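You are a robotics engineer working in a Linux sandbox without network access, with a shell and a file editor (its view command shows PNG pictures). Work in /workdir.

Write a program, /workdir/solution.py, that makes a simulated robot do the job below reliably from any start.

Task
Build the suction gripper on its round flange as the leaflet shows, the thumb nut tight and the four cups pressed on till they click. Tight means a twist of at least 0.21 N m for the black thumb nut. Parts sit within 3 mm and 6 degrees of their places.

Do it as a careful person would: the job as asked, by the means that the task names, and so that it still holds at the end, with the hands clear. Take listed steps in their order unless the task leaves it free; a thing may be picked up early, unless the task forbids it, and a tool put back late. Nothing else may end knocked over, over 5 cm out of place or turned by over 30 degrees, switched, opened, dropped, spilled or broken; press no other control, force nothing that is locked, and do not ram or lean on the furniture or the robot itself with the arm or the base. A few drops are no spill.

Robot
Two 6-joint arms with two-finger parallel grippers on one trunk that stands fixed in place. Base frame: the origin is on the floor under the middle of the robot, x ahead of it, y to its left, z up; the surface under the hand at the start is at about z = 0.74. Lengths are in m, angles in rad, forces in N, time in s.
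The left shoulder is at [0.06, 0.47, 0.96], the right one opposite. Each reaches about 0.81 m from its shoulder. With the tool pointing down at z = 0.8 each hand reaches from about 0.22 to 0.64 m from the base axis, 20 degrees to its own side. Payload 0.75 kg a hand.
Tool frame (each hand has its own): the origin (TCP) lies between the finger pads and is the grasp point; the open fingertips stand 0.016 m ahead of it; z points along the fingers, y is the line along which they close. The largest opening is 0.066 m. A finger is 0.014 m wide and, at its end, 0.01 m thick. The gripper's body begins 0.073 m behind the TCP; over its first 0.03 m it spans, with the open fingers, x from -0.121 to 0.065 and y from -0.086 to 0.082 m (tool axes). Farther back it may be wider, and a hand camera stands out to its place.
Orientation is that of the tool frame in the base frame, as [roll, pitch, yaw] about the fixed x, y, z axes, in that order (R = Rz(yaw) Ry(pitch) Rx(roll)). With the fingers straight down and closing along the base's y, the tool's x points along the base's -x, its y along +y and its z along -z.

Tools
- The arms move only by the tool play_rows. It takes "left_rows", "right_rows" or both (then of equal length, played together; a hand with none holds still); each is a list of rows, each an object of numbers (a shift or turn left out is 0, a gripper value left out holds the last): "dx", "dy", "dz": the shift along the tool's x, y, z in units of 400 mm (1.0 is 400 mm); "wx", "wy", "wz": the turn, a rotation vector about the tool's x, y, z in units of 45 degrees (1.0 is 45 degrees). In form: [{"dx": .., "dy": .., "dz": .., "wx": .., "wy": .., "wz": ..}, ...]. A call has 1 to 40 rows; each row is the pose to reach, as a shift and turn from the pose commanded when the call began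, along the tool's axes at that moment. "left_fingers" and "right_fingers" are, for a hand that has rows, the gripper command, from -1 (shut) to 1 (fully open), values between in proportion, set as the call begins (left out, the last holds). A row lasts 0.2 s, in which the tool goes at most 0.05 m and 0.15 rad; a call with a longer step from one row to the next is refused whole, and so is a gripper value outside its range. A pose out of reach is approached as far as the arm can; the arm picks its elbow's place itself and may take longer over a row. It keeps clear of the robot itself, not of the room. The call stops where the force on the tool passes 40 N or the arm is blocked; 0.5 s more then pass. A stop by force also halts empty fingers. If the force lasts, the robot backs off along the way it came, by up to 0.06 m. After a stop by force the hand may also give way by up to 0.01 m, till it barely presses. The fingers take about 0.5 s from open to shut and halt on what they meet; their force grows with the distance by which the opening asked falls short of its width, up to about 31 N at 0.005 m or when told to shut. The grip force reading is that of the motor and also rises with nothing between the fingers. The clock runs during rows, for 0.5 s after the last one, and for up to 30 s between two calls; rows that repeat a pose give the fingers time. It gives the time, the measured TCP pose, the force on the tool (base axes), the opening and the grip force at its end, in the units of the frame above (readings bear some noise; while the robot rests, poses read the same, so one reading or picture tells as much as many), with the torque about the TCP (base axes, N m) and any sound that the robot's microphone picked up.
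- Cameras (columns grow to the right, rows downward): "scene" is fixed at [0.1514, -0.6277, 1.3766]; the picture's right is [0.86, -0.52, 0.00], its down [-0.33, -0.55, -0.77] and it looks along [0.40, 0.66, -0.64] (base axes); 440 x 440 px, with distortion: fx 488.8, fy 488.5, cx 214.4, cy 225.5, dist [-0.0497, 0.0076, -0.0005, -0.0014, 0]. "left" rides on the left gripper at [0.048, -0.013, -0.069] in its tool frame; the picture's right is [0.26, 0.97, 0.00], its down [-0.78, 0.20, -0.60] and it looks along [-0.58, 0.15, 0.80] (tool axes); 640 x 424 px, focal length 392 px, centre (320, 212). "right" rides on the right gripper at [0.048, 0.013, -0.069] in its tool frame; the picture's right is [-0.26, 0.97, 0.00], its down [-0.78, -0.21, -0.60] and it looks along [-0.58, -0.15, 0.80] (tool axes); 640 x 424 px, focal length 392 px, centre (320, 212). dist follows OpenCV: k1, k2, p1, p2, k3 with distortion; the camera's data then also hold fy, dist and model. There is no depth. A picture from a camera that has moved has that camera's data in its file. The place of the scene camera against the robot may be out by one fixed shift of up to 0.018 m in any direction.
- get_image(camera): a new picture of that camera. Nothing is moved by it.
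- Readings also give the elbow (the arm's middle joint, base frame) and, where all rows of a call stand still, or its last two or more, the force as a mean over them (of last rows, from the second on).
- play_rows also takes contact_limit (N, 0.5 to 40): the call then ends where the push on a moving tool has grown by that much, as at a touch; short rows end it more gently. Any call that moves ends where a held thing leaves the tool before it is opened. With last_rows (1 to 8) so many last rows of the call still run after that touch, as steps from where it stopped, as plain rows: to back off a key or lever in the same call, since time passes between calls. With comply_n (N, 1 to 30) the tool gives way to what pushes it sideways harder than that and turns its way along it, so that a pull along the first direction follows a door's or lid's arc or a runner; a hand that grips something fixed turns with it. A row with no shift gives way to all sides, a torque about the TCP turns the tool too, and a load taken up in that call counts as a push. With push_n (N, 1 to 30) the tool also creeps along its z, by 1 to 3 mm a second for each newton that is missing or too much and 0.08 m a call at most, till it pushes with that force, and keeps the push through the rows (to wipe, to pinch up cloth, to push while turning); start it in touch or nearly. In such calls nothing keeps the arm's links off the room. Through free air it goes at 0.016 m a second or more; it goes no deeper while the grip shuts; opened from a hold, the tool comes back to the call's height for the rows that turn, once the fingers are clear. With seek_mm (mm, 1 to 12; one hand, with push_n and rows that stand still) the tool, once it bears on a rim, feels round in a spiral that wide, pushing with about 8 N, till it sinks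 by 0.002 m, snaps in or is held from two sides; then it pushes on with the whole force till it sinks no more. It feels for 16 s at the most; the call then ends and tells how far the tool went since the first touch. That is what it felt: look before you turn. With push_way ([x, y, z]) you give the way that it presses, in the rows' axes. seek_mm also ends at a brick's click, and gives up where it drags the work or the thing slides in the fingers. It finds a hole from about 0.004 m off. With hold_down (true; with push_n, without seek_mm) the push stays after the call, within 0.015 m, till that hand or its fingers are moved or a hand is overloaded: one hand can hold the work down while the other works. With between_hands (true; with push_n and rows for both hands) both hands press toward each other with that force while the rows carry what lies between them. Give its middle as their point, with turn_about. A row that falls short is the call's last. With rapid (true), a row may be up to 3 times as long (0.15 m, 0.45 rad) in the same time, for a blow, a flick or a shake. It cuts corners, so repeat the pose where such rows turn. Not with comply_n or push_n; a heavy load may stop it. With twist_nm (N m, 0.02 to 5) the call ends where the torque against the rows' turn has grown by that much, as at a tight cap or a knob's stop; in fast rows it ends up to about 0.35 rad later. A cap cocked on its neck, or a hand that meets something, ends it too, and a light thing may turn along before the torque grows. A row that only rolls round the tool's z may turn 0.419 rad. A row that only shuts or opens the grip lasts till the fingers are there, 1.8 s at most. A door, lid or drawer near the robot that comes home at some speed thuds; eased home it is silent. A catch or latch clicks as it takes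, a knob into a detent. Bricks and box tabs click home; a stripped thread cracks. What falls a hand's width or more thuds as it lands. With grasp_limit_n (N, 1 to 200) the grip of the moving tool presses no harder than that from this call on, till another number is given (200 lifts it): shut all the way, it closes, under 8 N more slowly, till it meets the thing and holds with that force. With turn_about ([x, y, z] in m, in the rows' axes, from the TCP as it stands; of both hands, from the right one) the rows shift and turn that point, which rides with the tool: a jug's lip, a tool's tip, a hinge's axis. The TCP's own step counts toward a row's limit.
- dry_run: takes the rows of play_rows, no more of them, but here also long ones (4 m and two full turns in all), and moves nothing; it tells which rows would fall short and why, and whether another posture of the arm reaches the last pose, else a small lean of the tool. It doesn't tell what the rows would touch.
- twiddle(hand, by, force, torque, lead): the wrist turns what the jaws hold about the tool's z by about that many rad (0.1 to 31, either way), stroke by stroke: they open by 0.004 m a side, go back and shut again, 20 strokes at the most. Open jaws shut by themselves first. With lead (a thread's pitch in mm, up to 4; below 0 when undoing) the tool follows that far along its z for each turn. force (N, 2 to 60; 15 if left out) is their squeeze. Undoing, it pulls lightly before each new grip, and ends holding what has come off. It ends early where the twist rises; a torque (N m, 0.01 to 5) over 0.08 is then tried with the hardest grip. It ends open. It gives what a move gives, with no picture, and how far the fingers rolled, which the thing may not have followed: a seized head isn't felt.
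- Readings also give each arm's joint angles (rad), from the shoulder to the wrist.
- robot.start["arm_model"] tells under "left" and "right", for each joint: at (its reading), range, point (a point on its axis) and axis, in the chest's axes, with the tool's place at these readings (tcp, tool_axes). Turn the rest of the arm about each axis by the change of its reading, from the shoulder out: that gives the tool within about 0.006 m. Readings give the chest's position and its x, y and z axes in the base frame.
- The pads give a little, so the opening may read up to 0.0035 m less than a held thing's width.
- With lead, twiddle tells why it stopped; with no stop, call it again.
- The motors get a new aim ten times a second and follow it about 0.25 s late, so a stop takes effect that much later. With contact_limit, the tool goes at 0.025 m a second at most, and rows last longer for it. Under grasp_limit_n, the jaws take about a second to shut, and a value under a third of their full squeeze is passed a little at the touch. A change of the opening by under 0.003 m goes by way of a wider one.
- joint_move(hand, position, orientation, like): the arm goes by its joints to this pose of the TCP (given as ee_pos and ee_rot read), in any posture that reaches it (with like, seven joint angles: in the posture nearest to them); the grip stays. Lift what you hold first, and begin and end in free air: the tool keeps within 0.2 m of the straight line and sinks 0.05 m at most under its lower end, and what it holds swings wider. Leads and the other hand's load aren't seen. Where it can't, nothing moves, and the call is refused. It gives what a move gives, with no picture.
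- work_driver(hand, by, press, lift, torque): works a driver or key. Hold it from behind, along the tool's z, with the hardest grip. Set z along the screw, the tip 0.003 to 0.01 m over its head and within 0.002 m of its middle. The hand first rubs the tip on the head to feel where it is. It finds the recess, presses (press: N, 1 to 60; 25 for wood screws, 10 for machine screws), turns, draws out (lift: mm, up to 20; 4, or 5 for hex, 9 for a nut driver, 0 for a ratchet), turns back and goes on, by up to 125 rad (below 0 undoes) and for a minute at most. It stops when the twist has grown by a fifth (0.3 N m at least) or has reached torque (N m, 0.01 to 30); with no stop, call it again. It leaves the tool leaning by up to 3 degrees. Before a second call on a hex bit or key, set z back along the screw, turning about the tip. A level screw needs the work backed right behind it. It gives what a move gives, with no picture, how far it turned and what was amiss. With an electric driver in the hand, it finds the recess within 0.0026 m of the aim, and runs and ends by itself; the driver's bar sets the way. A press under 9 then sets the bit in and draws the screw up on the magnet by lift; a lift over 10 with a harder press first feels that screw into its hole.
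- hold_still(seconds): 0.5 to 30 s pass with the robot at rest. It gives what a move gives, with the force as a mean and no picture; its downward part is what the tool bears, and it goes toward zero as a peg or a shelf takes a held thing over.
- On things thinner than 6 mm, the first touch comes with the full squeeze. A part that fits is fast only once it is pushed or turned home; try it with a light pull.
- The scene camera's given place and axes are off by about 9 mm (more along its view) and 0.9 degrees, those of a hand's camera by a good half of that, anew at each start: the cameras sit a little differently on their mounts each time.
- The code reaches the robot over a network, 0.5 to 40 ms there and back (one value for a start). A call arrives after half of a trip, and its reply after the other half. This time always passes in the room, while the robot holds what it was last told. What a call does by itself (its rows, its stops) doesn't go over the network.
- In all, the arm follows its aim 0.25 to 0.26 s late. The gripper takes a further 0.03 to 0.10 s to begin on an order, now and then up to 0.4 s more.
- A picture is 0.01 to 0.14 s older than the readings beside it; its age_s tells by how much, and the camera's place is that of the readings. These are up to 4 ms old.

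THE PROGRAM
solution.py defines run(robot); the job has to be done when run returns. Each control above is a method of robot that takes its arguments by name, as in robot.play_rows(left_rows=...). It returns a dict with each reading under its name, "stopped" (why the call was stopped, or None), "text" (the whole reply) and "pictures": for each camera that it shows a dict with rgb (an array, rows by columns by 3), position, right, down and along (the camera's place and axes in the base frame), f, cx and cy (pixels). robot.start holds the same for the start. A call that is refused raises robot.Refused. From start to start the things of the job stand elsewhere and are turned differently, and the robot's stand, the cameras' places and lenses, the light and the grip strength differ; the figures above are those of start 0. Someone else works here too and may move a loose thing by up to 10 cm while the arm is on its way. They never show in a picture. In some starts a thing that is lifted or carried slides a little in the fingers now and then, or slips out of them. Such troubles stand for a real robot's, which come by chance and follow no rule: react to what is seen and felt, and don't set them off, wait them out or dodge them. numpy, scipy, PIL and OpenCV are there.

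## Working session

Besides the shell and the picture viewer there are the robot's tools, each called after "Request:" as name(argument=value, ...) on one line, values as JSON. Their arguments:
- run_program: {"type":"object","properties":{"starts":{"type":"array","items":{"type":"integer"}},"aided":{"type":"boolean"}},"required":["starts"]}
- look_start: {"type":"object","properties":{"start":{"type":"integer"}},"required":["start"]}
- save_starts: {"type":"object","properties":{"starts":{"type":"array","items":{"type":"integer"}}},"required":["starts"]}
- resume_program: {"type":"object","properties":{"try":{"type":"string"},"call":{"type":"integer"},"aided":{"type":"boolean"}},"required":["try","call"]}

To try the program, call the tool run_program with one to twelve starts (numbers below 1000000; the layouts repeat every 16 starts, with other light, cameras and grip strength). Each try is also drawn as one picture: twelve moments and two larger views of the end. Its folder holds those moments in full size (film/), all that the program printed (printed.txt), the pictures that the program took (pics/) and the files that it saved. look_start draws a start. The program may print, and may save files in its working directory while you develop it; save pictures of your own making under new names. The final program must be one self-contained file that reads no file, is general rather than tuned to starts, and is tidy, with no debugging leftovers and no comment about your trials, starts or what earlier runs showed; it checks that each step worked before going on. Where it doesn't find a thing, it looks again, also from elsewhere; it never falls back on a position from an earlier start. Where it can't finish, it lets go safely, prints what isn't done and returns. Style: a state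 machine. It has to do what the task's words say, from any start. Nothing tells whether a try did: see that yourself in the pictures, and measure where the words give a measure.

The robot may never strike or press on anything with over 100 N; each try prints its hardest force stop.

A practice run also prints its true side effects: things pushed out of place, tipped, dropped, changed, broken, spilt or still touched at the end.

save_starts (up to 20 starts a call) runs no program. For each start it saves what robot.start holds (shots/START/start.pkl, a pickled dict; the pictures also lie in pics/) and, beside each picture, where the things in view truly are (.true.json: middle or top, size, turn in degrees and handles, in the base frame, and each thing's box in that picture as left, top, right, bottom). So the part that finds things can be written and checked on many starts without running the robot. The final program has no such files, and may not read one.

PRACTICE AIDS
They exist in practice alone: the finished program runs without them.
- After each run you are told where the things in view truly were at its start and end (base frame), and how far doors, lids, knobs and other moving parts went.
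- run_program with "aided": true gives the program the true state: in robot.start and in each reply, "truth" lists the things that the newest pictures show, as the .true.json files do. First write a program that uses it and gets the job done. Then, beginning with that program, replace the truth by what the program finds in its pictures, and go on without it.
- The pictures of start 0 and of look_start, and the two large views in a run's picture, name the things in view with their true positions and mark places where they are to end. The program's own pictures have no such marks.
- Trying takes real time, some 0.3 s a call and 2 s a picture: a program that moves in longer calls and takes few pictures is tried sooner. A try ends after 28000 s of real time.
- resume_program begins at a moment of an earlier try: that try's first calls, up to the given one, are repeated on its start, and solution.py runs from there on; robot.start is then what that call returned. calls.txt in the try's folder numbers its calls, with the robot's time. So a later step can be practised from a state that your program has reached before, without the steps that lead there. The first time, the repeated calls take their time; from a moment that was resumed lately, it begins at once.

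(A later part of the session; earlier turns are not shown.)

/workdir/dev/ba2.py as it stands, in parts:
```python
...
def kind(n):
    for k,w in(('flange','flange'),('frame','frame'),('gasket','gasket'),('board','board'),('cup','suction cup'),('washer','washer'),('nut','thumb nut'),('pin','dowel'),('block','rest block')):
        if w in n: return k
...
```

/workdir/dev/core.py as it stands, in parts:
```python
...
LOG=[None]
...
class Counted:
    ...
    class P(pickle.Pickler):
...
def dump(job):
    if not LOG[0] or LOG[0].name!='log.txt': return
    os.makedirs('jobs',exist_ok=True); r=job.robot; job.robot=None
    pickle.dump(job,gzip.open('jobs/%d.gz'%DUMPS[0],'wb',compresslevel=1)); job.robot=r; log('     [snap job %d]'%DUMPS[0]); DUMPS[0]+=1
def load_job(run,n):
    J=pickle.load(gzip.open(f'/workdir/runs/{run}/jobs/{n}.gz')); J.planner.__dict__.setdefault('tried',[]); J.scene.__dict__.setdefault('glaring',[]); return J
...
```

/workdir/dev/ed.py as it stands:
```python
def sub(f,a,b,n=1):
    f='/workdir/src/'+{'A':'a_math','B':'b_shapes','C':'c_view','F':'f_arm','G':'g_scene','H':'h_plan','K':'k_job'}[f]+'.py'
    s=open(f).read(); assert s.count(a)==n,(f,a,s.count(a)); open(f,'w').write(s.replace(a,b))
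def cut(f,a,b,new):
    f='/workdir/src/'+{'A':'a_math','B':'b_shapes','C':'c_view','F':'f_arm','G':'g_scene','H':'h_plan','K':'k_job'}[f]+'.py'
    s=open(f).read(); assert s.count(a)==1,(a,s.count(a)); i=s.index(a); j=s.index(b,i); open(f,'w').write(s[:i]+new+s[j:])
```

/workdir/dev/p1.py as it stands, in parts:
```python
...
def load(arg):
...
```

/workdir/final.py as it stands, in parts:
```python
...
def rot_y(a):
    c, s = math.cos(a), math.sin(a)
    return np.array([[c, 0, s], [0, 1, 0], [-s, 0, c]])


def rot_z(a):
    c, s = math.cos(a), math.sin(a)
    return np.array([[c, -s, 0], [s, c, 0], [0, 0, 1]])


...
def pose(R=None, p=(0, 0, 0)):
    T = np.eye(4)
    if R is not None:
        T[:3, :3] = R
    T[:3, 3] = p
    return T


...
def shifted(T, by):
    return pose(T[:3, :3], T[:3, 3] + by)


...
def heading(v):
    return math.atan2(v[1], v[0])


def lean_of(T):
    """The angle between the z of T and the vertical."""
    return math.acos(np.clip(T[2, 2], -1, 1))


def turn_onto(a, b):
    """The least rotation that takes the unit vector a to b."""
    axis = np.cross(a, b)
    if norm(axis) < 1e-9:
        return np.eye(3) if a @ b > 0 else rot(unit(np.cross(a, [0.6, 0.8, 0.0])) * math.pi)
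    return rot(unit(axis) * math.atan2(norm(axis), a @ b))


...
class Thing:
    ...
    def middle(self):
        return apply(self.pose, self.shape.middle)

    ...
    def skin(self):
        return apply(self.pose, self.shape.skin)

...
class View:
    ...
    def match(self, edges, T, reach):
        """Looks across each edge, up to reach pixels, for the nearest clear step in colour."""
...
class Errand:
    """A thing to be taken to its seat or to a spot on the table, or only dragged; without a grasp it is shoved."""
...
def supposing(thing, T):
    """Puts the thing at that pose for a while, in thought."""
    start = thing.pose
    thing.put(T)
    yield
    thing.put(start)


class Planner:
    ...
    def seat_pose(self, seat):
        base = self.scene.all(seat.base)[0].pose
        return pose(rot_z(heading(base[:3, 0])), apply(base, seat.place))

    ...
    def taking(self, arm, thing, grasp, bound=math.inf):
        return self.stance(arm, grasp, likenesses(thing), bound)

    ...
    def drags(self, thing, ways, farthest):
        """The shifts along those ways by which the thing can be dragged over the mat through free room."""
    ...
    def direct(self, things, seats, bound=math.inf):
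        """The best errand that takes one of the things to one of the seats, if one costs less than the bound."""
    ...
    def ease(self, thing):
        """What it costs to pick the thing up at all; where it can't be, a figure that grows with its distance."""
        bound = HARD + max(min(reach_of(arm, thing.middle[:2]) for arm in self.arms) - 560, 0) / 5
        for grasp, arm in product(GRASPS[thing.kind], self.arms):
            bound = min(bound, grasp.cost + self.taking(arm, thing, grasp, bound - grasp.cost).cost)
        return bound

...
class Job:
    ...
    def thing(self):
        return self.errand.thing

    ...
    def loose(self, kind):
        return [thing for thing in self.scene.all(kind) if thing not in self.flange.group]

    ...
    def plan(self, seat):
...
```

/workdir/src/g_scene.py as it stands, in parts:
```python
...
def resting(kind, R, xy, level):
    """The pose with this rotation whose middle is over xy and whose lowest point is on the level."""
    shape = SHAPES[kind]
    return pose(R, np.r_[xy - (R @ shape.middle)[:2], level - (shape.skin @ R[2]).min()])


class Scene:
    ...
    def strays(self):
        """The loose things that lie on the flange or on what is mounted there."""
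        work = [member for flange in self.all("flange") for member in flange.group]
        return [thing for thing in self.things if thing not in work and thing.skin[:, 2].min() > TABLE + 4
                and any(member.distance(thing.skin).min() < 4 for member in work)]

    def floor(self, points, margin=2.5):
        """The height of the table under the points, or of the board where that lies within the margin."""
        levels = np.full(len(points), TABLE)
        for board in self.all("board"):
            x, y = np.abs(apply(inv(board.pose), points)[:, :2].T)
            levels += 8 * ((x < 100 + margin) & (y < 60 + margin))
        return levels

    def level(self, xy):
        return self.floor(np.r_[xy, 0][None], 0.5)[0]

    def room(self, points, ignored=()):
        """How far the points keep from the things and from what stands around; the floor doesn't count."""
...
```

```bash
cd /workdir; cat src/h_plan.py
```

```text
# ---------------------------------------------------------------- grasps and where they fit


def patch(x0, x1, y0, y1, z, spacing):
    xs, ys = (np.linspace(a, b, 2 + int((b - a) / spacing)) for a, b in ((x0, x1), (y0, y1)))
    return np.array([(x, y, z) for x in xs for y in ys])


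def finger_section(z):
    """The bounds of a finger in x and y at that z. Its end takes up 14 by 10 mm, which is more than shows of it."""
    x0, x1, y0, y1 = (np.interp(z, (-58, 16.2), ends) for ends in ((-28.4, -1.6), (23, 7), (7.4, 0), (34.7, 2)))
    return min(x0, -7), x1, y0, max(y1, 10)


FINGER_POINTS = np.vstack([patch(*finger_section(z), z, 5 + (16 - z) / 6)
                           for z in (16.2, 12, 7, 1, -6, -14, -24, -35, -46, -58)])
BODY_POINTS = np.vstack([patch(-121, 65, -86, 86, -73, 16), outline(-121, 65, -86, 86, -103, 25)[:, :3],
                         patch(28, 66, -36, 36, -57, 14)] + [ring(0, 0, z, 55, 25)[:, :3] for z in (-150, -200, -240)])
FARTHEST_WRIST = 594.0
LEAST_ROOM = 1.5
SHOVE = 40.0
STANDOFF = 30.0     # how much farther off than before a grasp the hand looks before a shove
LIFTS_WITHIN = 535.0        # the leverage up to which a shoulder can raise the flange
FLANGE_WEIGHT = 5.2
EASY, HARD = 7.0, 20.0      # costs: of an errand that needs no second thought, and of one that is a last resort


def hand_points(opening):
    return np.vstack([*both_fingers(FINGER_POINTS, opening), BODY_POINTS])


@dataclass(eq=False)
class Grasp:
    hold: np.ndarray    # the thing's pose in the tool frame
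    spot: tuple         # the point of it that is between the pads
    width: float
    cost: float         # what speaks against it
    exact: bool         # whether the thing can be mounted in this grasp
    give: float         # by how much the fingers may stop short

    def fits(self, opening):
        return -3.5 < opening - self.width < 1.5


def grasps(spot, pad, width, slants, steepest, cost=0.0, turn=0.0, give=2.0, low=False):
    """Grasps with a spot of the thing at the pad point, the hand slanting by these angles about its closing line.

    For a low thing the pad point changes over to the corner of the pad that the slant brings down.
    """
    found = []
    for slant in slants:
        R = rot_z(turn) @ rot_y(deg(slant)) @ DOWN
        point = np.array(pad) * (-1 if low and (0 < slant < 50 or slant < -50) else 1, 1, 1)
        found.append(Grasp(inv(pose(R, spot - R @ point)), spot, width, cost, abs(slant) <= steepest, give))
    return found


SLANTS = np.arange(-60, 61, 7.5)
GRASPS = {
    "pin": grasps((0, 0, 20.5), (3.3, 0, 13.7), 7.8, SLANTS, 53, give=3.2)
    + grasps((0, 0, 15), (3.3, 0, 13.7), 7.8, (-90, -70, 70, 90), -1, 1.0),
    "gasket": [grasp for x in (0, -14, 14, -29, 29) for grasp in
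               grasps((x, 0, 1.5), (4, 0, 15.5), 33.6, SLANTS[2:-2], 23 - abs(x), abs(x) / 15, give=2.5, low=True)],
    "frame": [grasp for x in (0, -18, 18) for grasp in
              grasps((x, 0, 6), (3.3, 0, 13), 31.8, SLANTS[2:-2], 15 - abs(x), abs(x) / 12, low=True)]
    + [grasp for y in (-36, -28, 28, 36) for grasp in
       grasps((55, y, 6), (3.3, 0, 13), 19.8, SLANTS[2:-2], -1, abs(y) / 10, deg(90), low=True)],
    "washer": grasps((0, 0, 1.5), (4.5, 0, 15.5), 24, SLANTS[2:-2], 23, give=2.5, low=True),
    "nut": grasps((0, 0, 7.5), (3, 0, 12), 31.6, SLANTS, 30, low=True)
    + grasps((0, 0, 9), (3, 0, 12), 31.6, np.r_[67.5:293:7.5], -1, 1.0),
    "cup": grasps((0, 0, 27), (2, 0, -1), 31, SLANTS, 38, give=8.0)
    + grasps((0, 0, 6), (3.3, 0, 13), 16.7, np.r_[120:241:7.5], -1, 1.0),
    "flange": grasps((0, 0, 28), (2, 0, 6), 39.8, SLANTS[2:-2], -1)
    + [grasp for turn in range(0, 180, 30) for z in (62, 69) for grasp in
       grasps((0, 0, z), (3.3, 0, 11), 7.4, SLANTS[2:-2:2], -1, z / 15, deg(turn))],
}
BY_THE_NUT = [grasp for turn in range(0, 180, 30) for grasp in
              grasps((0, 0, 70), (3, 0, 12), 31.6, SLANTS[4:-4:2], -1, 0.0, deg(turn))]
SCREWING = grasps((0, 0, 10), (0, 0, 12), 31.6, [0], 0)[0]      # the nut is on the axis that the hand rolls about
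BOTH_WAYS_UP = ("pin", "gasket", "washer")
ON_ITS_SIDE = {"pin": deg(90), "nut": deg(98), "cup": deg(100)}     # how far a thing is tilted to be laid down
ALL_ROUND = np.arange(0, 2 * math.pi, deg(15))
UPRIGHT = [rot_z(turn) for turn in ALL_ROUND]
ASLANT = [R @ rot_y(deg(tilt)) for R in UPRIGHT for tilt in (-35, 35)]      # from which a nut drops upright


def ways_to_leave(thing):
    """Choices of rotations to put the thing down in. One that lies may take several moves to be stood up."""
    choices, lean = [UPRIGHT], lean_of(thing.pose)
    if thing.kind in ON_ITS_SIDE and lean > deg(50):
        choices += [[rot_z(turn + half) @ rot_y(sign * ON_ITS_SIDE[thing.kind]) for half in (0, math.pi)
                     for sign in (-1, 1)] for turn in ALL_ROUND[:12:3]]
        choices += [[R @ DOWN for R in UPRIGHT]] if lean > deg(120) else [ASLANT] * (thing.kind == "nut")
    return choices


def spins(kind):
    """The turns about its own axis that leave a thing looking the same."""
    return (0, math.pi) if SHAPES[kind].period else ALL_ROUND


def flipped(kind):
    return pose(rot_y(math.pi), 2 * SHAPES[kind].middle)


def likenesses(thing):
    """All poses in which the thing would look as it does."""
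    T = thing.pose
    if not thing.shape.period:
        T = T @ pose(rot_z(math.atan2(T[2, 1], T[2, 0])))   # one of the spins is to have a level y
    ways = [T, T @ flipped(thing.kind)] if thing.kind in BOTH_WAYS_UP else [T]
    return [way @ pose(rot_z(spin)) for way in ways if len(ways) == 1 or way[2, 2] > -0.3 for spin in spins(thing.kind)]


def backed(T, distance):
    return shifted(T, -distance * T[:3, 2])


def wrist_of(arm, T):
    return T[:3, 3] - WRIST_TO_TCP * T[:3, 2] - SHOULDER[arm.side] - arm.errors[:3]


def strain(arm, T):
    """What speaks against a pose of the hand: its lean, a stretched arm, joints near their limits."""
    lean, reach = math.pi - lean_of(T), norm(wrist_of(arm, T))
    if lean > deg(56) or reach > FARTHEST_WRIST:
        return math.inf
    slack = arm.slack(T)
    if slack < 0.1:
        return math.inf
    return (lean / deg(22)) ** 2 + (max(reach - 530, 0) / 25) ** 2 + 4 * max(0.6 - slack, 0) ** 2


def drawn_in(arm, T, reach, farthest_x=math.inf):
    """The pose, brought nearer to the shoulder till the wrist is within that reach."""
    T = shifted(T, (min(farthest_x - T[0, 3], 0), 0, 0))
    while norm(wrist_of(arm, T)) > reach and norm(wrist_of(arm, T)[:2]) > 100:
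        T = shifted(T, -3 * unit(wrist_of(arm, T) * (1, 1, 0)))
    return T


def leverage(arm, T):
    """A measure of the torque that the hand and its load put on the shoulder."""
    return 0.7 * norm(wrist_of(arm, T)[:2]) + 0.3 * reach_of(arm, T[:2, 3])


def reach_of(arm, xy):
    return norm(xy - SHOULDER[arm.side][:2], axis=-1)


@dataclass
class Stance:
    """Poses of the hand and the thing, how far the fingers are to open there, and what speaks against it."""
    cost: float = math.inf
    tool: np.ndarray = None
    thing: np.ndarray = None
    opening: float = 0.0


@dataclass(eq=False)
class Seat:
    """Where a part belongs on the flange or the frame."""
    kind: str
    base: str
    place: tuple
    entry: float        # how far above its seat the part meets the hole, stud or barb
    enough: float       # how near to its seat it has to be brought before it is let go
    rests: float = 2.5  # and how near it has to lie afterwards
    part: Thing = None
    fast: bool = False  # whether the part is done with: seated, clicked on or tightened


def leaflet():
    return ([Seat("pin", "flange", (x, 0, 28), 14, 7) for x in (-HOLE_X, HOLE_X)]
            + [Seat("gasket", "flange", (0, 0, 42), 32, 8), Seat("frame", "flange", (0, 0, 46), 28, 5),
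               Seat("washer", "flange", (0, 0, 58), 16, 9), Seat("nut", "flange", (0, 0, 62), 12, 9.5, 10.5)]
            + [Seat("cup", "frame", (x, y, 25.2), 11, 4, 7) for x, y in BARBS])


@dataclass
class Errand:
    """A thing to be taken to its seat or to a spot on the table, or only dragged; without a grasp it is shoved."""
    cost: float = math.inf
    arm: Arm = None
    thing: Thing = None
    grasp: Grasp = None
    take: Stance = None
    seat: Seat = None
    spot: np.ndarray = None
    attitudes: list = None      # the rotations that the thing may be given there
    left: np.ndarray = None     # and its pose as planned
    shift: np.ndarray = None    # by which it is dragged or shoved


def cheapest(options):
    return min(options, key=lambda option: option.cost)


@contextmanager
def supposing(thing, T):
    """Puts the thing at that pose for a while, in thought."""
    start = thing.pose
    thing.put(T)
    yield
    thing.put(start)


class Planner:
    """Finds errands, and poses for them that are in reach and keep clear of everything."""

    def __init__(self, scene):
        self.scene = scene
        self.arms = list(scene.arms.values())
        self.tried = []     # poses of the hand that were of no avail

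    def seat_pose(self, seat):
        base = self.scene.all(seat.base)[0].pose
        return pose(rot_z(heading(base[:3, 0])), apply(base, seat.place))

    # stances

    def over_floor(self, T, opening):
        """The pose, drawn back as far as it takes to keep the fingertips off the floor; and how far that is."""
        points = apply(T, np.vstack(both_fingers(FINGER_POINTS, opening)))
        short = max((self.scene.floor(points) + 0.7 - points[:, 2]).max(), 0) / -T[2, 2]
        return backed(T, short), short

    def crowding(self, T, opening, ignored=()):
        """What speaks against the hand being at T and backing away from there."""
        points = apply(T, hand_points(opening))
        body = points[-len(BODY_POINTS):]
        room = min(self.scene.room(np.vstack([points - back * T[:3, 2] for back in (0, 25, 55)]), ignored),
                   (body[:, 2] - self.scene.floor(body)).min() - 4)
        again = sum(3 * (opening > 0) + 4 * (norm(gap(T, old)[3:]) < 0.3)
                    for old in self.tried if norm(T[:3, 3] - old[:3, 3]) < 25)
        return math.inf if room < LEAST_ROOM else max(9 - room, 0) ** 2 / 10 + again

    def stance(self, arm, grasp, poses, bound, ignored=(), clear_by=0.0):
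        """The best way to hold a thing in one of these poses, if one costs less than the bound."""
        best, tools = Stance(bound), [T @ inv(grasp.hold) for T in poses]
        for cost, k in sorted((strain(arm, T), k) for k, T in enumerate(tools)):
            for spare, back in ((16, 0), (10, 0), (6, 0), (10, 1.2)):
                if cost >= best.cost:
                    break
                opening = min(grasp.width + spare, WIDEST)
                T, short = self.over_floor(backed(tools[k], back), opening)
                short += back
                if short <= grasp.give:
                    crowding = self.crowding(shifted(T, UP * clear_by), opening, ignored)
                    best = cheapest([best, Stance(cost + short / 3 + back + crowding, T, poses[k], opening)])
        return best if best.tool is not None else Stance()

    def taking(self, arm, thing, grasp, bound=math.inf):
        return self.stance(arm, grasp, likenesses(thing), bound)

    def mounting(self, arm, thing, grasp, seat, bound=math.inf):
        poses = [self.seat_pose(seat) @ pose(rot_z(spin)) for spin in spins(seat.kind)]
        return self.stance(arm, grasp, poses, bound, thing.group, 7.0)

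    def leaving(self, arm, thing, grasp, xy, rotations, bound=math.inf):
        return self.stance(arm, grasp, [resting(thing.kind, R, xy, TABLE) for R in rotations], bound, thing.group)

    def pressing(self, cup):
        """The errand that sets the shut fingertips on a cup."""
        top, errands = apply(cup.pose, UP * cup.shape.height), []
        for arm, lean, roll in product(self.arms, (0, 12, 24, 36), ALL_ROUND[::3]):
            R = arm.facing(top, deg(lean), roll)[:3, :3]
            T = pose(R, top - R @ TIP)
            errands.append(Errand(strain(arm, T) + self.crowding(T, 0, [cup]), arm, cup, None, Stance(0, T)))
        return cheapest(errands)

    def drags(self, thing, ways, farthest):
        """The shifts along those ways by which the thing can be dragged over the mat through free room."""
        shifts, skin = [np.zeros(3)], np.vstack([member.skin for member in thing.group])
        for way in ways:
            for shift in np.arange(10, farthest + 1, 5)[:, None] * way:
                if self.scene.room(skin + shift, thing.group) < 4 or self.scene.floor(skin + shift, 4).max() > TABLE:
                    break
                shifts.append(shift)
        return np.array(shifts)

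    def drag_in(self, arm, thing, T):
        """The shift that brings a heavy thing, held from T, as near to lifting reach as may be."""
        turns = np.radians([0, -20, 20, -40, 40, -60, 60]) if leverage(arm, T) > LIFTS_WITHIN else ()
        shifts = self.drags(thing, [rot_z(turn) @ -unit(wrist_of(arm, T) * (1, 1, 0)) for turn in turns], 70)
        return min(shifts, key=lambda shift: max(leverage(arm, shifted(T, shift)), LIFTS_WITHIN) + norm(shift) / 10)

    # errands

    def direct(self, things, seats, bound=math.inf):
        """The best errand that takes one of the things to one of the seats, if one costs less than the bound."""
        best = Errand(bound)
        for grasp in sorted((g for g in GRASPS[seats[0].kind] if g.exact), key=lambda g: g.hold[2, 2]):
            for arm in self.arms:
                takes = [self.taking(arm, thing, grasp, best.cost) for thing in things]
                take, thing = min(zip(takes, things), key=lambda pair: pair[0].cost)
                for seat in seats if take.cost < best.cost else ():
                    cost = take.cost + grasp.cost
                    cost += self.mounting(arm, thing, grasp, seat, best.cost - cost).cost
                    best = cheapest([best, Errand(cost, arm, thing, grasp, take, seat)])
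        return best

    def to_spots(self, thing, arm, spots, costs, choices=(UPRIGHT,)):
        """Errands that take the thing to a few of the best spots, each of which has its cost.

        There is one for each choice of the rotations that it may be given.
        """
        takes = [(self.taking(arm, thing, grasp), grasp) for grasp in GRASPS[thing.kind]]
        takes = [(take.cost + grasp.cost + self.heft(arm, thing, take), take, grasp) for take, grasp in takes]
        takes.sort(key=lambda entry: entry[0])
        costs = costs.copy()
        for _ in range(6):
            spot = spots[costs.argmin()]
            for rotations in choices:
                best = Errand()
                for cost, take, grasp in takes:
                    cost += costs.min()
                    if cost < best.cost:
                        leave = self.leaving(arm, thing, grasp, spot, rotations, best.cost - cost)
                        errand = Errand(cost + leave.cost, arm, thing, grasp, take, None, spot, rotations, leave.thing)
                        best = cheapest([best, errand])
                yield best
            costs[norm(spots - spot, axis=1) < 35] = math.inf

    def heft(self, arm, thing, take):
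        """What speaks against lifting the thing from that stance."""
        if thing.kind != "flange" or take.tool is None:
            return 0.0
        if any(rider.kind == "frame" for rider in thing.riders) or self.scene.strays():
            return math.inf
        shift = self.drag_in(arm, thing, take.tool)
        beyond = leverage(arm, shifted(take.tool, shift)) - LIFTS_WITHIN
        return norm(shift) / 25 + max(beyond, 0) ** 2 / 40 if beyond < 25 else math.inf

    def ease(self, thing):
        """What it costs to pick the thing up at all; where it can't be, a figure that grows with its distance."""
        bound = HARD + max(min(reach_of(arm, thing.middle[:2]) for arm in self.arms) - 560, 0) / 5
        for grasp, arm in product(GRASPS[thing.kind], self.arms):
            bound = min(bound, grasp.cost + self.taking(arm, thing, grasp, bound - grasp.cost).cost)
        return bound

    def relay(self, thing, goals, onward):
        """The best errand that puts the thing down in the open, in reach of the arm that serves the goals.

        Its cost includes what onward() tells with the thing there.
        """
        spots, room = self.free_spots(thing)
        near = {arm: reach_of(arm, np.array(goals)).min() for arm in self.arms}
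        builders = [arm for arm in self.arms if near[arm] <= max(min(near.values()), 550)]
        costs = np.where(room > 8, np.maximum(45 - room, 0) ** 2 / 400, math.inf)
        costs += np.maximum(300 - spots[:, 0], 0) / 25
        costs += np.maximum(np.min([reach_of(arm, spots) for arm in builders], 0) - 520, 0) ** 2 / 2500
        costs += norm(spots - thing.middle[:2], axis=1) / 500
        costs += np.maximum(140 - norm(spots - self.scene.all("flange")[0].middle[:2], axis=1), 0) / 15
        errands = [errand for arm in self.arms for errand in self.to_spots(
            thing, arm, spots, costs + np.maximum(reach_of(arm, spots) - 520, 0) ** 2 / 2500, ways_to_leave(thing))
            if errand.arm]
        for errand in errands:
            if errand.attitudes is ASLANT:
                errand.left = pose(None, np.r_[errand.spot, TABLE])
        best, upside_down = Errand(), lean_of(thing.pose) > deg(120)
        for errand in sorted(errands, key=lambda errand: errand.cost + 6 * lean_of(errand.left))[:16]:
            if errand.cost < best.cost:
                lean = lean_of(errand.left)
                with supposing(thing, errand.left):
                    cost = errand.cost + (2.7 * lean ** 2 if upside_down and lean > 1 else onward())
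                best = cheapest([best, replace(errand, cost=cost)])
        return best

    def bring(self, thing, seats):
        """The best errand that stands the thing where it can be mounted from."""
        return self.relay(thing, [self.seat_pose(seat)[:2, 3] for seat in seats],
                          lambda: self.direct([thing], seats, HARD).cost)

    def make_room(self, thing):
        """The best errand that takes another part out of the way of the hand that is to fetch this one."""
        best, flange, now = Errand(), self.scene.all("flange")[0], self.ease(thing)
        for other in self.scene.things:
            loose = other.kind in GRASPS and other is not thing and other not in flange.riders
            if loose and norm(other.middle - thing.middle) < 170 + other.shape.radius:
                with supposing(other, shifted(other.pose, -1000 * UP)):
                    helps = self.ease(thing) < now - 4
                if helps:
                    best = cheapest([best, self.relay(other, [flange.middle[:2]], lambda: self.ease(thing))])
        return best

    def as_site(self, spots):
        """What speaks against building at each of these spots."""
        reach = np.min([reach_of(arm, spots) for arm in self.arms], 0)
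        return np.maximum(320 - spots[:, 0], 0) / 15 + np.maximum(reach - 500, 0) ** 2 / 600

    def move_flange(self, parts, urgency=1.0):
        """An errand that takes the flange to a better place for mounting the parts, if one is worth the trouble."""
        flange = self.scene.all("flange")[0]
        spots, room = self.free_spots(flange, flange.middle[:2])
        room += max(member.shape.radius for member in flange.group) - flange.shape.radius
        reaches = {arm: reach_of(arm, spots) for arm in self.arms}
        costs = self.as_site(spots) + np.maximum(45 - room, 0) ** 2 / 300 + norm(spots - spots[-1], axis=1) / 200
        for part in parts:
            fetcher = min(self.arms, key=lambda arm: reach_of(arm, part.middle[:2]))
            costs += np.clip((reaches[fetcher] - 530) / 60, 0, 1) * urgency * max((part.shape.radius / 25) ** 2, 0.8)
        worth = np.where((costs < costs[-1] - 2) & (room > 8), costs, math.inf)
        return cheapest(errand for arm in self.arms for errand in
                        self.to_spots(flange, arm, spots, worth + np.maximum(reaches[arm] - 560, 0) ** 2 / 900))

    def drag_flange(self, thing, seats):
        """The best errand that drags the flange to where it lets the thing be picked up or mounted."""
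        best, flange = Errand(), self.scene.all("flange")[0]
        holds = BY_THE_NUT if any(rider.kind == "nut" for rider in flange.riders) else GRASPS["flange"]
        takes = [(self.taking(arm, flange, grasp), arm, grasp) for arm, grasp in product(self.arms, holds)]
        take, arm, grasp = min(takes, key=lambda entry: entry[0].cost + entry[2].cost)
        free = take.tool is not None and not self.scene.strays()
        shifts = self.drags(flange, [R[:, 0] for R in UPRIGHT[::2]] if free else [], 100)
        shifts = shifts[np.isin(np.rint(norm(shifts, axis=1)), (30, 60, 100))]
        costs = take.cost + self.as_site((flange.middle + shifts)[:, :2]) + norm(shifts, axis=1) / 100
        onward = self.relief(thing, seats)
        for cost, shift in sorted(zip(costs, shifts), key=lambda pair: pair[0]):
            T = shifted(take.tool, shift)
            cost += strain(arm, T) + self.crowding(T, take.opening, flange.group)
            if cost < best.cost:
                cost += onward(shifted(flange.pose, shift))
                best = cheapest([best, Errand(cost, arm, flange, grasp, take, shift=shift)])
        return best

    def fetch_flange(self, thing, seats):
        """The errand that takes the flange to the arm which can pick the thing up, if that helps."""
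        errand = self.move_flange([thing], HARD)
        return replace(errand, cost=errand.cost + self.relief(thing, seats)(errand.left)) if errand.arm else errand

    def relief(self, thing, seats):
        """A function of the flange's pose: what is then left of the trouble with the thing; infinite if most is."""
        stuck = self.ease(thing) > EASY

        def trouble():
            return self.ease(thing) if stuck else self.direct([thing], seats, HARD).cost

        def onward(T):
            with supposing(self.scene.all("flange")[0], T):
                return cost if (cost := trouble()) < enough else math.inf

        enough = min(trouble(), HARD) - 4
        return onward

    def shove(self, thing):
        """The best errand that pushes the thing with the shut fingers to where it is easier to pick up."""
        best, lies, perched = Errand(), thing.pose[:3, :3], thing in self.scene.strays()
        if self.ease(thing) < EASY:
            return best
        if thing.kind not in ("pin", "cup"):
            lies = turn_onto(lies[:, 2], UP * math.copysign(1, lies[2, 2])) @ lies
        skin, heights = thing.skin + 3 * perched * UP, (3, 10, 17) if perched else (0, 10, 17, 27)
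        for asides in ((0,), (-5, 5, -10, 10)):
            for way in (R[:, 0] for R in UPRIGHT):
                end = (thing.middle + way * (SHOVE - 6))[:2]
                room = self.scene.room(np.vstack([skin + way * k * SHOVE for k in (0.5, 0.75, 1)]), thing.group)
                cost = max(20 - room, 0) / 3 + max(-way[0], 0) * max((420 if perched else 300) - end[0], 0) / 10
                if room <= (2 if asides == (0,) else 0) or cost > best.cost:
                    continue
                errand = self.behind(thing, way, heights, asides, best.cost - cost)
                if errand.arm:
                    with supposing(thing, resting(thing.kind, lies, end, self.scene.level(end))):
                        cost += errand.cost + (EASY if perched else self.ease(thing))
                    best = cheapest([best, replace(errand, cost=cost)])
            if best.arm:
                break
        return best

    def behind(self, thing, way, heights, asides, bound):
        """The best shove of the thing along that way, if one costs less than the bound."""
        best, fingers = Errand(bound), np.vstack(both_fingers(FINGER_POINTS, 0))
        bottom, top = thing.skin[:, 2].min(), thing.skin[:, 2].max()
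        heights = [height for height in heights if bottom + height < top - 0.5]
        for arm, lean, roll, height, aside in product(self.arms, (0, 15, 30, 38, 45), ALL_ROUND[::3], heights, asides):
            R = arm.facing(thing.middle, deg(lean), roll)[:3, :3]
            start = pose(R, np.r_[thing.middle[:2], bottom + height] + aside * np.cross(UP, way) - R @ TIP)
            start, cost = self.over_floor(start, 0)[0], height / 10
            if cost + strain(arm, start) > best.cost or thing.distance(apply(start, fingers) + UP).min() > 0:
                continue
            while thing.distance(apply(start, fingers)).min() < 6:
                start = shifted(start, -2 * way)
            for T in (shifted(start, way * k * SHOVE) for k in (0, 0.5, 1)):
                if cost < best.cost:
                    cost += (strain(arm, T) + self.crowding(T, 0, thing.group) + self.over_floor(T, 0)[1] ** 2) / 3
            if cost < best.cost:
                cost += self.crowding(backed(start, STANDOFF + 25), WIDEST) / 3
            best = cheapest([best, Errand(cost, arm, thing, None, Stance(cost, start), shift=way * SHOVE)])
        return best if best.arm else Errand()

    # ways

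    def way(self, arm, goal, clearance):
        """Poses that take the hand up, that far over what is on the table, and down to the goal."""
        start = arm.tool
        twist = gap(start, goal)
        if norm(twist[:2]) < 45 and norm(twist[3:]) < 0.3 and norm(twist[:2]) < 10 + abs(twist[2]):
            return [goal]
        line_of_flight = np.linspace(start[:2, 3], goal[:2, 3], 20)
        tops = [thing.skin[:, 2].max() for thing in self.scene.things
                if norm(line_of_flight - thing.middle[:2], axis=1).min() < thing.shape.radius + 150]
        cruise, reach = max(tops + [TABLE + 45]) + clearance, 540 if arm.load else 570
        ends = [shifted(T, UP * max(cruise - T[2, 3], 0)) for T in (start, goal)]
        return [drawn_in(arm, ends[0], FARTHEST_WRIST), drawn_in(arm, ends[0], reach, 540),
                drawn_in(arm, ends[1], reach, 540), drawn_in(arm, ends[1], FARTHEST_WRIST), goal]

    def viewpoint(self, arm, target, roll, distance):
        """A pose from which the camera has the target just ahead of the fingers, as far as the arm allows."""
        poses = []
        for lean in (-15, 0, 15, 30):
            T = arm.facing(target, deg(lean), roll)
            T = shifted(T, target - apply(T @ arm.mount(), (0, -0.2 * distance, distance)))
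            T[:3, 3] = np.clip(T[:3, 3], (260, -420, TABLE + 150), (540, 420, math.inf))
            poses.append(T)
        return drawn_in(arm, min(poses, key=lambda T: max(norm(wrist_of(arm, T)), 570)), 570)

    def free_spots(self, thing, *more):
        """Spots on the mat, and how far the thing would there be from the others."""
        spots = np.array([(x, y) for x in np.arange(265, 530, 10.0) for y in np.arange(-380, 381, 10.0)] + list(more))
        free = cv2.distanceTransform((self.scene.open & (self.scene.heights == 0)).astype(np.uint8), cv2.DIST_L2, 3)
        cells = np.rint((spots - CHART_FROM) / CELL).astype(int)
        room = free[cells[:, 1], cells[:, 0]] * CELL
        for other in self.scene.things:
            if other not in thing.group:
                shadow = cv2.convexHull(other.skin[:, :2].astype(np.float32))
                room = np.minimum(room, [-cv2.pointPolygonTest(shadow, spot, True) for spot in spots.tolist()])
        return spots, room - max(member.shape.radius for member in thing.group)
```

```bash
cd /workdir; grep -n "work \|flange True\|flange False\|set down" runs/033_start152/log.txt | cut -c1-120 | head -50; cat dev/p1.py; cd dev;  export OMP_NUM_THREADS=1 OPENBLAS_NUM_THREADS=1; cat > p6.py <<'E'
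from core import *
import sys
LOG[0]=sys.stdout
J=load_job('033_start152',11); P=J.planner; S=J.scene
for t in S.things: print(t.kind,t.middle.round(),round(math.degrees(heading(t.pose[:3,0]))))
cup=J.loose('cup')[0]; seats=[s for s in J.seats if s.kind=='cup' and not s.part]
print('ease',P.ease(cup),'strays',S.strays())
fl=J.flange
with supposing(fl,shifted(fl.pose,-1000*UP)): print('ease alone',P.ease(cup))
takes=[(P.taking(a,fl,g).cost,a.side) for a in P.arms for g in BY_THE_NUT]; print(sorted(takes)[:3])
sh=P.drags(fl,[R[:,0] for R in UPRIGHT[::2]],100); sh=sh[np.isin(np.rint(norm(sh,axis=1)),(30,60,100))]
for s in sh:
    with supposing(fl,shifted(fl.pose,s)): print(s.round(),'%.1f'%P.ease(cup), '%.1f'%P.direct([cup],seats,60).cost)
E
timeout 500 python3 -u p6.py
```

```text
78:  set down True [0.  0.1 0.1] sup 0.85
101:  flange False [0. 0. 0. 0.] sup -0.00
111:  work [ -5.562 -78.469  -0.17    0.002] sup 0.78
120:  flange True [-0.189  0.097 -0.038  0.003] sup 0.79
124:  flange True [ 0.28  -0.068 -0.008 -0.   ] sup 0.76
142:  flange True [ 0.632 -1.016  0.081  0.002] sup 0.66
145:  work [-0.297  0.292 -0.111 -0.004] sup 0.82
174:  flange True [ 0.477 -0.731  0.049 -0.   ] sup 0.83
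178:  flange True [-0.209  0.108  0.108  0.   ] sup 0.84
198:  flange True [-0.488 -1.145  0.097 -0.013] sup 0.75
201:  work [ 0.75   0.204 -0.108  0.009] sup 0.77
234:  flange True [ 0.255  0.154 -0.057 -0.002] sup 0.71
238:  flange True [ 0.263  0.05  -0.023  0.001] sup 0.66
265:  flange True [ 1.051  0.109 -0.017  0.003] sup 0.72
268:  work [ 0.057  0.426  0.113 -0.004] sup 0.80
301:  flange True [-0.11  -0.119  0.024 -0.   ] sup 0.76
305:  flange True [ 1.837 -0.665  0.    -0.043] sup 0.60
328:  flange True [-0.103 -1.476  0.016  0.052] sup 0.73
331:  work [ 0.154  0.052  0.116 -0.008] sup 0.65
361:  flange True [ 0.818 -0.484 -0.093 -0.019] sup 0.70
365:  flange True [ 0.103 -0.037  0.073 -0.002] sup 0.75
384:  flange True [ 0.475  0.323 -0.011  0.006] sup 0.75
387:  work [-0.377 -0.297  0.223  0.005] sup 0.73
416:  flange True [-0.421  0.7    0.051  0.012] sup 0.72
420:  flange True [-0.104  0.15  -0.084 -0.003] sup 0.71
436:  flange True [ 0.7   -0.103 -0.092 -0.003] sup 0.68
439:  work [-0.088 -0.394  0.104  0.006] sup 0.66
450:  flange True [ 0.064 -0.025 -0.026  0.001] sup 0.74
460:  flange True [-0.44   0.479 -0.162 -0.003] sup 0.73
469:  flange True [-0.004  0.215 -0.062 -0.   ] sup 0.69
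479:  flange True [-0.285  0.175 -0.064 -0.005] sup 0.65
489:  flange True [ 0.026  0.302 -0.078 -0.002] sup 0.64
499:  flange True [-0.257  0.169 -0.001  0.001] sup 0.63
509:  flange True [-0.219  0.271  0.092 -0.004] sup 0.62
519:  flange True [-0.019  0.205 -0.092 -0.009] sup 0.60
528:  work [ 2.432 -1.881 -0.089  2.137] sup 0.64
557:  flange True [ 0.218 -0.102 -0.07   0.   ] sup 0.63
561:  flange True [0.124 0.075 0.094 0.001] sup 0.64
575:  work [-0.137 -0.09  -0.125 -0.004] sup 0.77
604:  flange True [ 0.505 -0.563  0.    -0.002] sup 0.75
608:  flange True [-0.15   0.006  0.011 -0.   ] sup 0.75
623:  work [0.15  0.525 0.134 0.001] sup 0.77
652:  flange True [ 0.447  0.381 -0.157  0.003] sup 0.77
656:  flange True [-0.175  0.137  0.043  0.004] sup 0.74
670:  work [ 0.207 -0.848 -0.205 -0.002] sup 0.80
# offline: play the plan on a surveyed scene (N), on true places (tN) or on a dumped job (RUN:n)
from core import *
import sys,time
LOG[0]=sys.stdout if os.environ.get('V') else None
def load(arg):
    if ':' in arg:
        J=load_job(*arg.split(':'))
        for a in J.arms.values(): a.load=0
        return J
    st=16 if arg[0]=='t' else int(arg)
    S,V=pickle.load(open(f'/workdir/dev/scene{st}.pkl','rb'))
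    for t in S.things: t.riders=[]
    S.glaring=[]; S.map_heights(V)
    if arg[0]=='t':
        S.things=true_things(truth_of(int(arg[1:]))); S.heights[:,60:255]=0; S.heights[80:540,255:270]=0; S.open[80:540,40:270]=True
        for a in S.arms.values(): a.errors[:]=0
    J=Job.__new__(Job); J.scene=S; J.arms=S.arms; J.planner=Planner(S); J.seats=leaflet(); J.moves=Counter(); return J
def play(J,most=30):
    S,P,fl=J.scene,J.planner,J.flange
    for n in range(most):
        seat=next((s for s in J.seats if not s.part),None)
        if not seat: break
        t0=time.time(); e=J.plan(seat)
        if e.cost>5 or not e.seat: print('  ',seat.kind,desc(e),'%.0fs'%(time.time()-t0))
        if e.cost==math.inf:
            t=J.loose(seat.kind)[0]; seat.part=t; t.put(P.seat_pose(seat)); fl.riders.append(t); continue
        t=e.thing
        if e.seat: e.seat.part=t; t.put(P.seat_pose(e.seat)); fl.riders.append(t); continue
        J.moves[t]+=1
        if e.grasp and e.shift is not None: T=shifted(t.pose,e.shift)
        elif e.grasp:
            T=e.left
            if t.kind=='cup' and lean_of(T)>.5: T=resting('cup',rot_z(heading(T[:3,2]))@rot_y(deg(70)),e.spot,TABLE)
        else:
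            R=t.pose[:3,:3]; R=R if t.kind in('pin','cup') else turn_onto(R[:,2],UP*np.sign(R[2,2]))@R
            T=resting(t.kind,R,t.middle[:2]+e.shift[:2]*.85,TABLE)
        t.put(T)
if __name__=='__main__':
  for arg in sys.argv[1:]: print('==',arg); play(load(arg))
board [ 482. -122.  749.] -90
cup [554.  33. 754.] 0
rest [370. 253. 747.] 91
flange [424.  45. 777.] 76
pin [417.  19. 783.] 76
pin [430.  71. 783.] 76
gasket [423.  45. 784.] 76
frame [424.  44. 804.] 74
washer [424.  45. 800.] 76
nut [424.  45. 810.] 76
cup [406. 107. 825.] 74
cup [375.   1. 826.] 74
cup [472.  88. 825.] 74
ease 40.0178129122897 strays []
ease alone 3.808292982850277
[(np.float64(0.704819420820772), 'left'), (np.float64(0.7227350855605351), 'left'), (np.float64(1.1589820993066446), 'left')]
```

```bash
cd /workdir/dev;  export OMP_NUM_THREADS=1 OPENBLAS_NUM_THREADS=1; cat > _e.py <<'E'
from ed import *
sub('H','''        shifts, skin = [np.zeros(3)], np.vstack([member.skin for member in thing.group])
''','''        shifts, skin, foot = [np.zeros(3)], np.vstack([member.skin for member in thing.group]), thing.skin
''')
sub('H','''self.scene.floor(skin + shift, 4).max() > TABLE:''','''self.scene.floor(foot + shift, 4).max() > TABLE:''')
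E
python3 _e.py; timeout 300 python3 -u p6.py | tail -32; V=1 timeout 200 python3 -u p1.py 033_start152:11; ls scene*.pkl; ls ../runs | grep -c start; ls ../runs/033_start144/jobs
```

```text
frame [424.  44. 804.] 74
washer [424.  45. 800.] 76
nut [424.  45. 810.] 76
cup [406. 107. 825.] 74
cup [375.   1. 826.] 74
cup [472.  88. 825.] 74
ease 40.0178129122897 strays []
ease alone 3.808292982850277
[(np.float64(0.704819420820772), 'left'), (np.float64(0.7227350855605351), 'left'), (np.float64(1.1589820993066446), 'left')]
[30.  0.  0.] 40.0 60.0
[60.  0.  0.] 40.0 60.0
[26. 15.  0.] 40.0 60.0
[52. 30.  0.] 40.0 60.0
[87. 50.  0.] 40.0 60.0
[15. 26.  0.] 40.0 60.0
[30. 52.  0.] 40.0 60.0
[50. 87.  0.] 40.0 60.0
[ 0. 30.  0.] 40.0 60.0
[ 0. 60.  0.] 8.1 10.0
[  0. 100.   0.] 4.6 6.4
[-15.  26.   0.] 7.1 9.0
[-30.  52.   0.] 3.9 6.4
[-50.  87.   0.] 3.8 6.4
[-26.  15.   0.] 5.4 7.4
[-52.  30.   0.] 3.8 6.4
[-87.  50.   0.] 3.8 6.4
[-30.   0.   0.] 7.1 9.0
[-60.   0.   0.] 3.9 6.5
[-100.    0.    0.] 3.8 6.5
[-26. -15.   0.] 8.3 11.3
[-52. -30.   0.] 4.5 7.2
[-87. -50.   0.] 3.8 6.3
== 033_start152:11
    so far none | other none
    so far none | other none
    so far none | other none
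    so far none | other none
    so far none | other l flange (423,45) cost 5.6 take 0.7 lean 15 open 16 slant 14 -> drag [-52.  30.   0.]
   cup l flange (423,45) cost 18.6 take 0.7 lean 15 open 16 slant 14 -> drag [-52.  30.   0.] 183s
   cup l cup    (554,32) cost 6.4 take 4.6 lean 30 open 16 slant 29 -> seat 0s
scene1.pkl
scene16.pkl
scene19.pkl
scene21.pkl
scene22.pkl
scene23.pkl
scene26.pkl
scene27.pkl
scene28.pkl
scene29.pkl
scene30.pkl
scene31.pkl
144
0.gz
1.gz
10.gz
11.gz
12.gz
13.gz
14.gz
15.gz
16.gz
17.gz
2.gz
3.gz
4.gz
5.gz
6.gz
7.gz
8.gz
9.gz
```

```bash
cd /workdir/dev;  export OMP_NUM_THREADS=1 OPENBLAS_NUM_THREADS=1; python3 - <<'E'
import re,glob,numpy as np
# what the co-worker did in plain runs
for f in sorted(glob.glob('/workdir/runs/0[23][0-9]_start*/log.txt')):
    r=f.split('/')[-2]
    if r[:3] not in('025','027','031','033'): continue
    L=open(f).read().split('\n'); last=None; out=[]; pend=None
    for i,l in enumerate(L):
        m=re.match(r'  errand (\w) (\w+) +\((-?\d+),(-?\d+)\)',l)
        if m: last=(m[2],np.array([int(m[3]),int(m[4])]))
        if l.startswith('  seen False'): pend=last
        m=re.match(r'  seen True \[(.*?)\]',l)
        if m:
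            v=np.array(m[1].split(),float)
            if np.linalg.norm(v)>6: out.append(('small',last[0],v.round()))
        m=re.match(r'   found (\w+) \[(.*?)\]',l)
        if m and pend is not None:
            v=np.array(m[2].split(),float); out.append((m[1],pend[1],(v[:2]-pend[1]).round())); pend=None
        m=re.match(r'  work \[(.*?)\]',l)
        if m:
            v=np.array(m[1].split(),float)
            if np.linalg.norm(v[:2])>15: out.append(('FLANGE',last[0],v.round(1)))
    print(r,*[' '.join(map(str,o)) for o in out],sep=' | ')
E
```

```text
025_start65
025_start66 | cup [532  30] [-63.   1.]
025_start67 | pin [ 586 -246] [ 0. -0.] | washer [ 642 -313] [-298.  -74.]
025_start68 | washer [ 321 -141] [-44. -32.]
025_start72 | FLANGE pin [-25.6 -88.2  -0.    0. ]
025_start75 | FLANGE pin [-6.8 62.   0.  -0. ]
025_start78
025_start79
027_start80 | frame [497 256] [-91.  -8.]
027_start83
027_start85
027_start86 | frame [554   9] [25. 84.] | cup [404 -48] [-10.  -3.]
027_start87
027_start88 | gasket [611 189] [-78.  -6.]
027_start89
027_start90 | nut [ 289 -174] [10. 58.]
027_start91
027_start92
027_start93
027_start94
031_start128
031_start129
031_start131 | frame [498 244] [ 54. -42.]
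031_start132
031_start134 | cup [404 -48] [-5. 11.]
031_start135
031_start137
031_start138
031_start139
031_start140 | washer [305  -9] [ 35. -66.]
031_start142
031_start143 | small gasket [ -5. -13.   0.] | gasket [296 -31] [-13. -42.]
033_start144 | small nut [-9. -2.  0.] | nut [354  93] [-72. -15.]
033_start145 | small gasket [  8. -11.   1.] | gasket [544 158] [45. -7.]
033_start146
033_start147
033_start148
033_start149
033_start150 | cup [404 -48] [-6.  7.]
033_start151
033_start152 | FLANGE pin [ -5.6 -78.5  -0.2   0. ]
033_start153 | frame [425  20] [52. 40.]
033_start154
033_start155
```

```bash
cd /workdir/dev;  export OMP_NUM_THREADS=1 OPENBLAS_NUM_THREADS=1; mkdir -p stress; cat > p7.py <<'E'
# offline stress test of the planner: random co-worker moves and drops on recorded scenes
from p1 import *
SC=sorted(r.split('/')[-3] for r in glob.glob('/workdir/runs/03[13]_start*/jobs/0.gz'))+sorted(r.split('/')[-3] for r in glob.glob('/workdir/runs/027_start*/jobs/0.gz'))
def free(S,t,T):
    with supposing(t,T):
        sk=np.vstack([m.skin for m in t.group]); m=t.middle
        lv=S.floor(t.skin,3)
        return S.room(sk,t.group)>2 and 235<m[0]<635 and abs(m[1])<415 and lv.max()==lv.min()==(S.level(m[:2])) and abs(t.skin[:,2].min()-lv.max())<2
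def nudge(S,t,rng):
    for _ in range(200):
        a=rng.uniform(0,6.3); d=rng.uniform(40,100); T=shifted(t.pose,(d*math.cos(a),d*math.sin(a),0))
        if free(S,t,T): t.put(T); return True
def drop(S,t,goal,rng):
    for _ in range(200):
        xy=t.middle[:2]+(goal-t.middle[:2])*rng.uniform(0,1)+rng.normal(0,25,2)
        tip={'pin':90,'cup':rng.choice([0,70,70,180]),'nut':rng.choice([0,0,180])}.get(t.kind,0)
        T=resting(t.kind,rot_z(rng.uniform(0,6.3))@rot_y(deg(tip)),xy,S.level(xy))
        if free(S,t,T): t.put(T); t.tipped=tip>0; return tip
def trial(seed):
    rng=np.random.default_rng(seed); run=SC[seed%len(SC)]; J=load(run+':0'); S,P,fl=J.scene,J.planner,J.flange
    kn,kd=rng.integers(0,10),rng.integers(0,10) if rng.random()<.6 else -1; story=[]; t00=time.time(); worst=0; tight=False
    for n in range(60):
        seat=next((s for s in J.seats if not s.part),None)
        if not seat: break
        if seat.kind=='cup' and not tight: tight=True; fl.put(fl.pose@pose(rot_z(rng.uniform(-1.3,0))))
        J.errands[seat.kind]+=1
        done=sum(bool(s.part) for s in J.seats)
        e=J.plan(seat) if J.errands[seat.kind]<=3*KINDS[seat.kind].count+SPARE_ERRANDS else Errand()
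        if e.cost==math.inf:
            J.robot=None; pickle.dump(J,gzip.open(f'/workdir/dev/stress/{seed}.gz','wb',compresslevel=1))
            print(seed,run,'FAIL',seat.kind,J.errands[seat.kind],[(t.middle.round().astype(int).tolist(),round(math.degrees(lean_of(t.pose)))) for t in J.loose(seat.kind)],'flange',fl.middle[:2].round(),story,'%.0fs'%(time.time()-t00),flush=True); return
        t=e.thing; worst=max(worst,e.cost)
        if done>=kn>=0:
            kn=-1; w=fl if rng.random()<.4 else t; ok=nudge(S,w,rng); story.append(('moved',w.kind,done) if ok else 'stay'); continue
        if done>=kd>=0 and e.grasp and t is not fl:
            kd=-1; story.append(('drop',t.kind,drop(S,t,fl.middle[:2] if e.seat else e.spot,rng))); continue
        if e.seat: e.seat.part=t; t.put(P.seat_pose(e.seat)); t.tipped=False; fl.riders.append(t); P.tried.clear(); continue
        J.moves[t]+=1
        if e.grasp and e.shift is not None: T=shifted(t.pose,e.shift); story.append('drag')
        elif e.grasp:
            T=e.left; story.append(t.kind[:3])
            if t.kind=='cup' and lean_of(T)>.5 and lean_of(T)<3: T=resting('cup',rot_z(heading(T[:3,2]))@rot_y(deg(70)),e.spot,TABLE)
        else:
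            R=t.pose[:3,:3]; R=R if t.kind in('pin','cup') else turn_onto(R[:,2],UP*np.sign(R[2,2]))@R
            xy=t.middle[:2]+e.shift[:2]*.85; T=resting(t.kind,R,xy,S.level(xy)); story.append('shove'); P.tried.append(e.take.tool)
        t.put(T); t.tipped=lean_of(T)>.05
    print(seed,run,'ok %.0f'%worst,story,'%.0fs'%(time.time()-t00),flush=True)
if __name__=='__main__':
    for seed in eval(sys.argv[1]):
        try: trial(seed)
        except Exception: import traceback; print(seed,traceback.format_exc(),flush=True)
E
nohup python3 -u p7.py "range(0,400,2)" > stress/a.txt 2>&1 &
nohup python3 -u p7.py "range(1,400,2)" > stress/b.txt 2>&1 &
sleep 420; cat stress/a.txt stress/b.txt | cut -c1-220
```

```text
0 031_start128 ok 14 ['fla', 'pin', 'was', ('drop', 'cup', np.int64(70)), ('moved', 'cup', 8), 'cup', 'cup'] 36s
2 031_start131 ok 11 ['fla', ('drop', 'gasket', 0), ('moved', 'flange', 8)] 17s
4 031_start134 ok 16 ['fla', 'fra', ('moved', 'flange', 7), ('drop', 'cup', np.int64(0))] 17s
6 031_start137 ok 21 ['fla', 'pin', 'fra', ('moved', 'flange', 4), 'was', ('drop', 'nut', np.int64(180)), 'nut', 'nut', 'cup', 'cup', 'cup'] 44s
8 031_start139 ok 15 ['fla', 'shove', ('moved', 'cup', 7)] 19s
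10 031_start142 ok 20 [('moved', 'flange', 7), ('drop', 'cup', np.int64(180)), 'cup', 'drag'] 18s
12 033_start144 ok 14 ['fla', 'pin', 'was', ('moved', 'flange', 6), 'cup', 'cup'] 16s
14 033_start146 ok 23 [('moved', 'pin', 1), ('drop', 'cup', np.int64(180)), 'cup', 'drag', 'drag'] 44s
1 031_start129 ok 6 ['pin', ('moved', 'flange', 4), 'was', 'cup'] 18s
3 031_start132 ok 25 ['fla', ('drop', 'pin', 90), 'drag', 'pin', 'shove', 'gas', ('moved', 'cup', 8)] 92s
5 031_start135 ok 12 ['pin', 'was', ('moved', 'flange', 6), 'cup'] 15s
7 031_start138 ok 9 ['pin', 'nut', ('moved', 'flange', 9), 'drag'] 185s
9 031_start140 ok 13 ['pin', ('moved', 'washer', 4), ('drop', 'cup', np.int64(70)), 'cup'] 18s
11 031_start143 ok 17 ['fla', ('moved', 'pin', 1), ('drop', 'pin', 90), 'nut', 'was', 'cup', 'cup', 'cup'] 40s
13 033_start145 ok 6 ['pin', 'was', ('moved', 'flange', 8), 'cup', 'cup'] 22s
15 033_start147 ok 10 ['fla', 'gas', ('moved', 'flange', 9)] 15s
17 033_start149 ok 11 ['fla', ('moved', 'flange', 7), ('drop', 'cup', np.int64(0))] 11s
```

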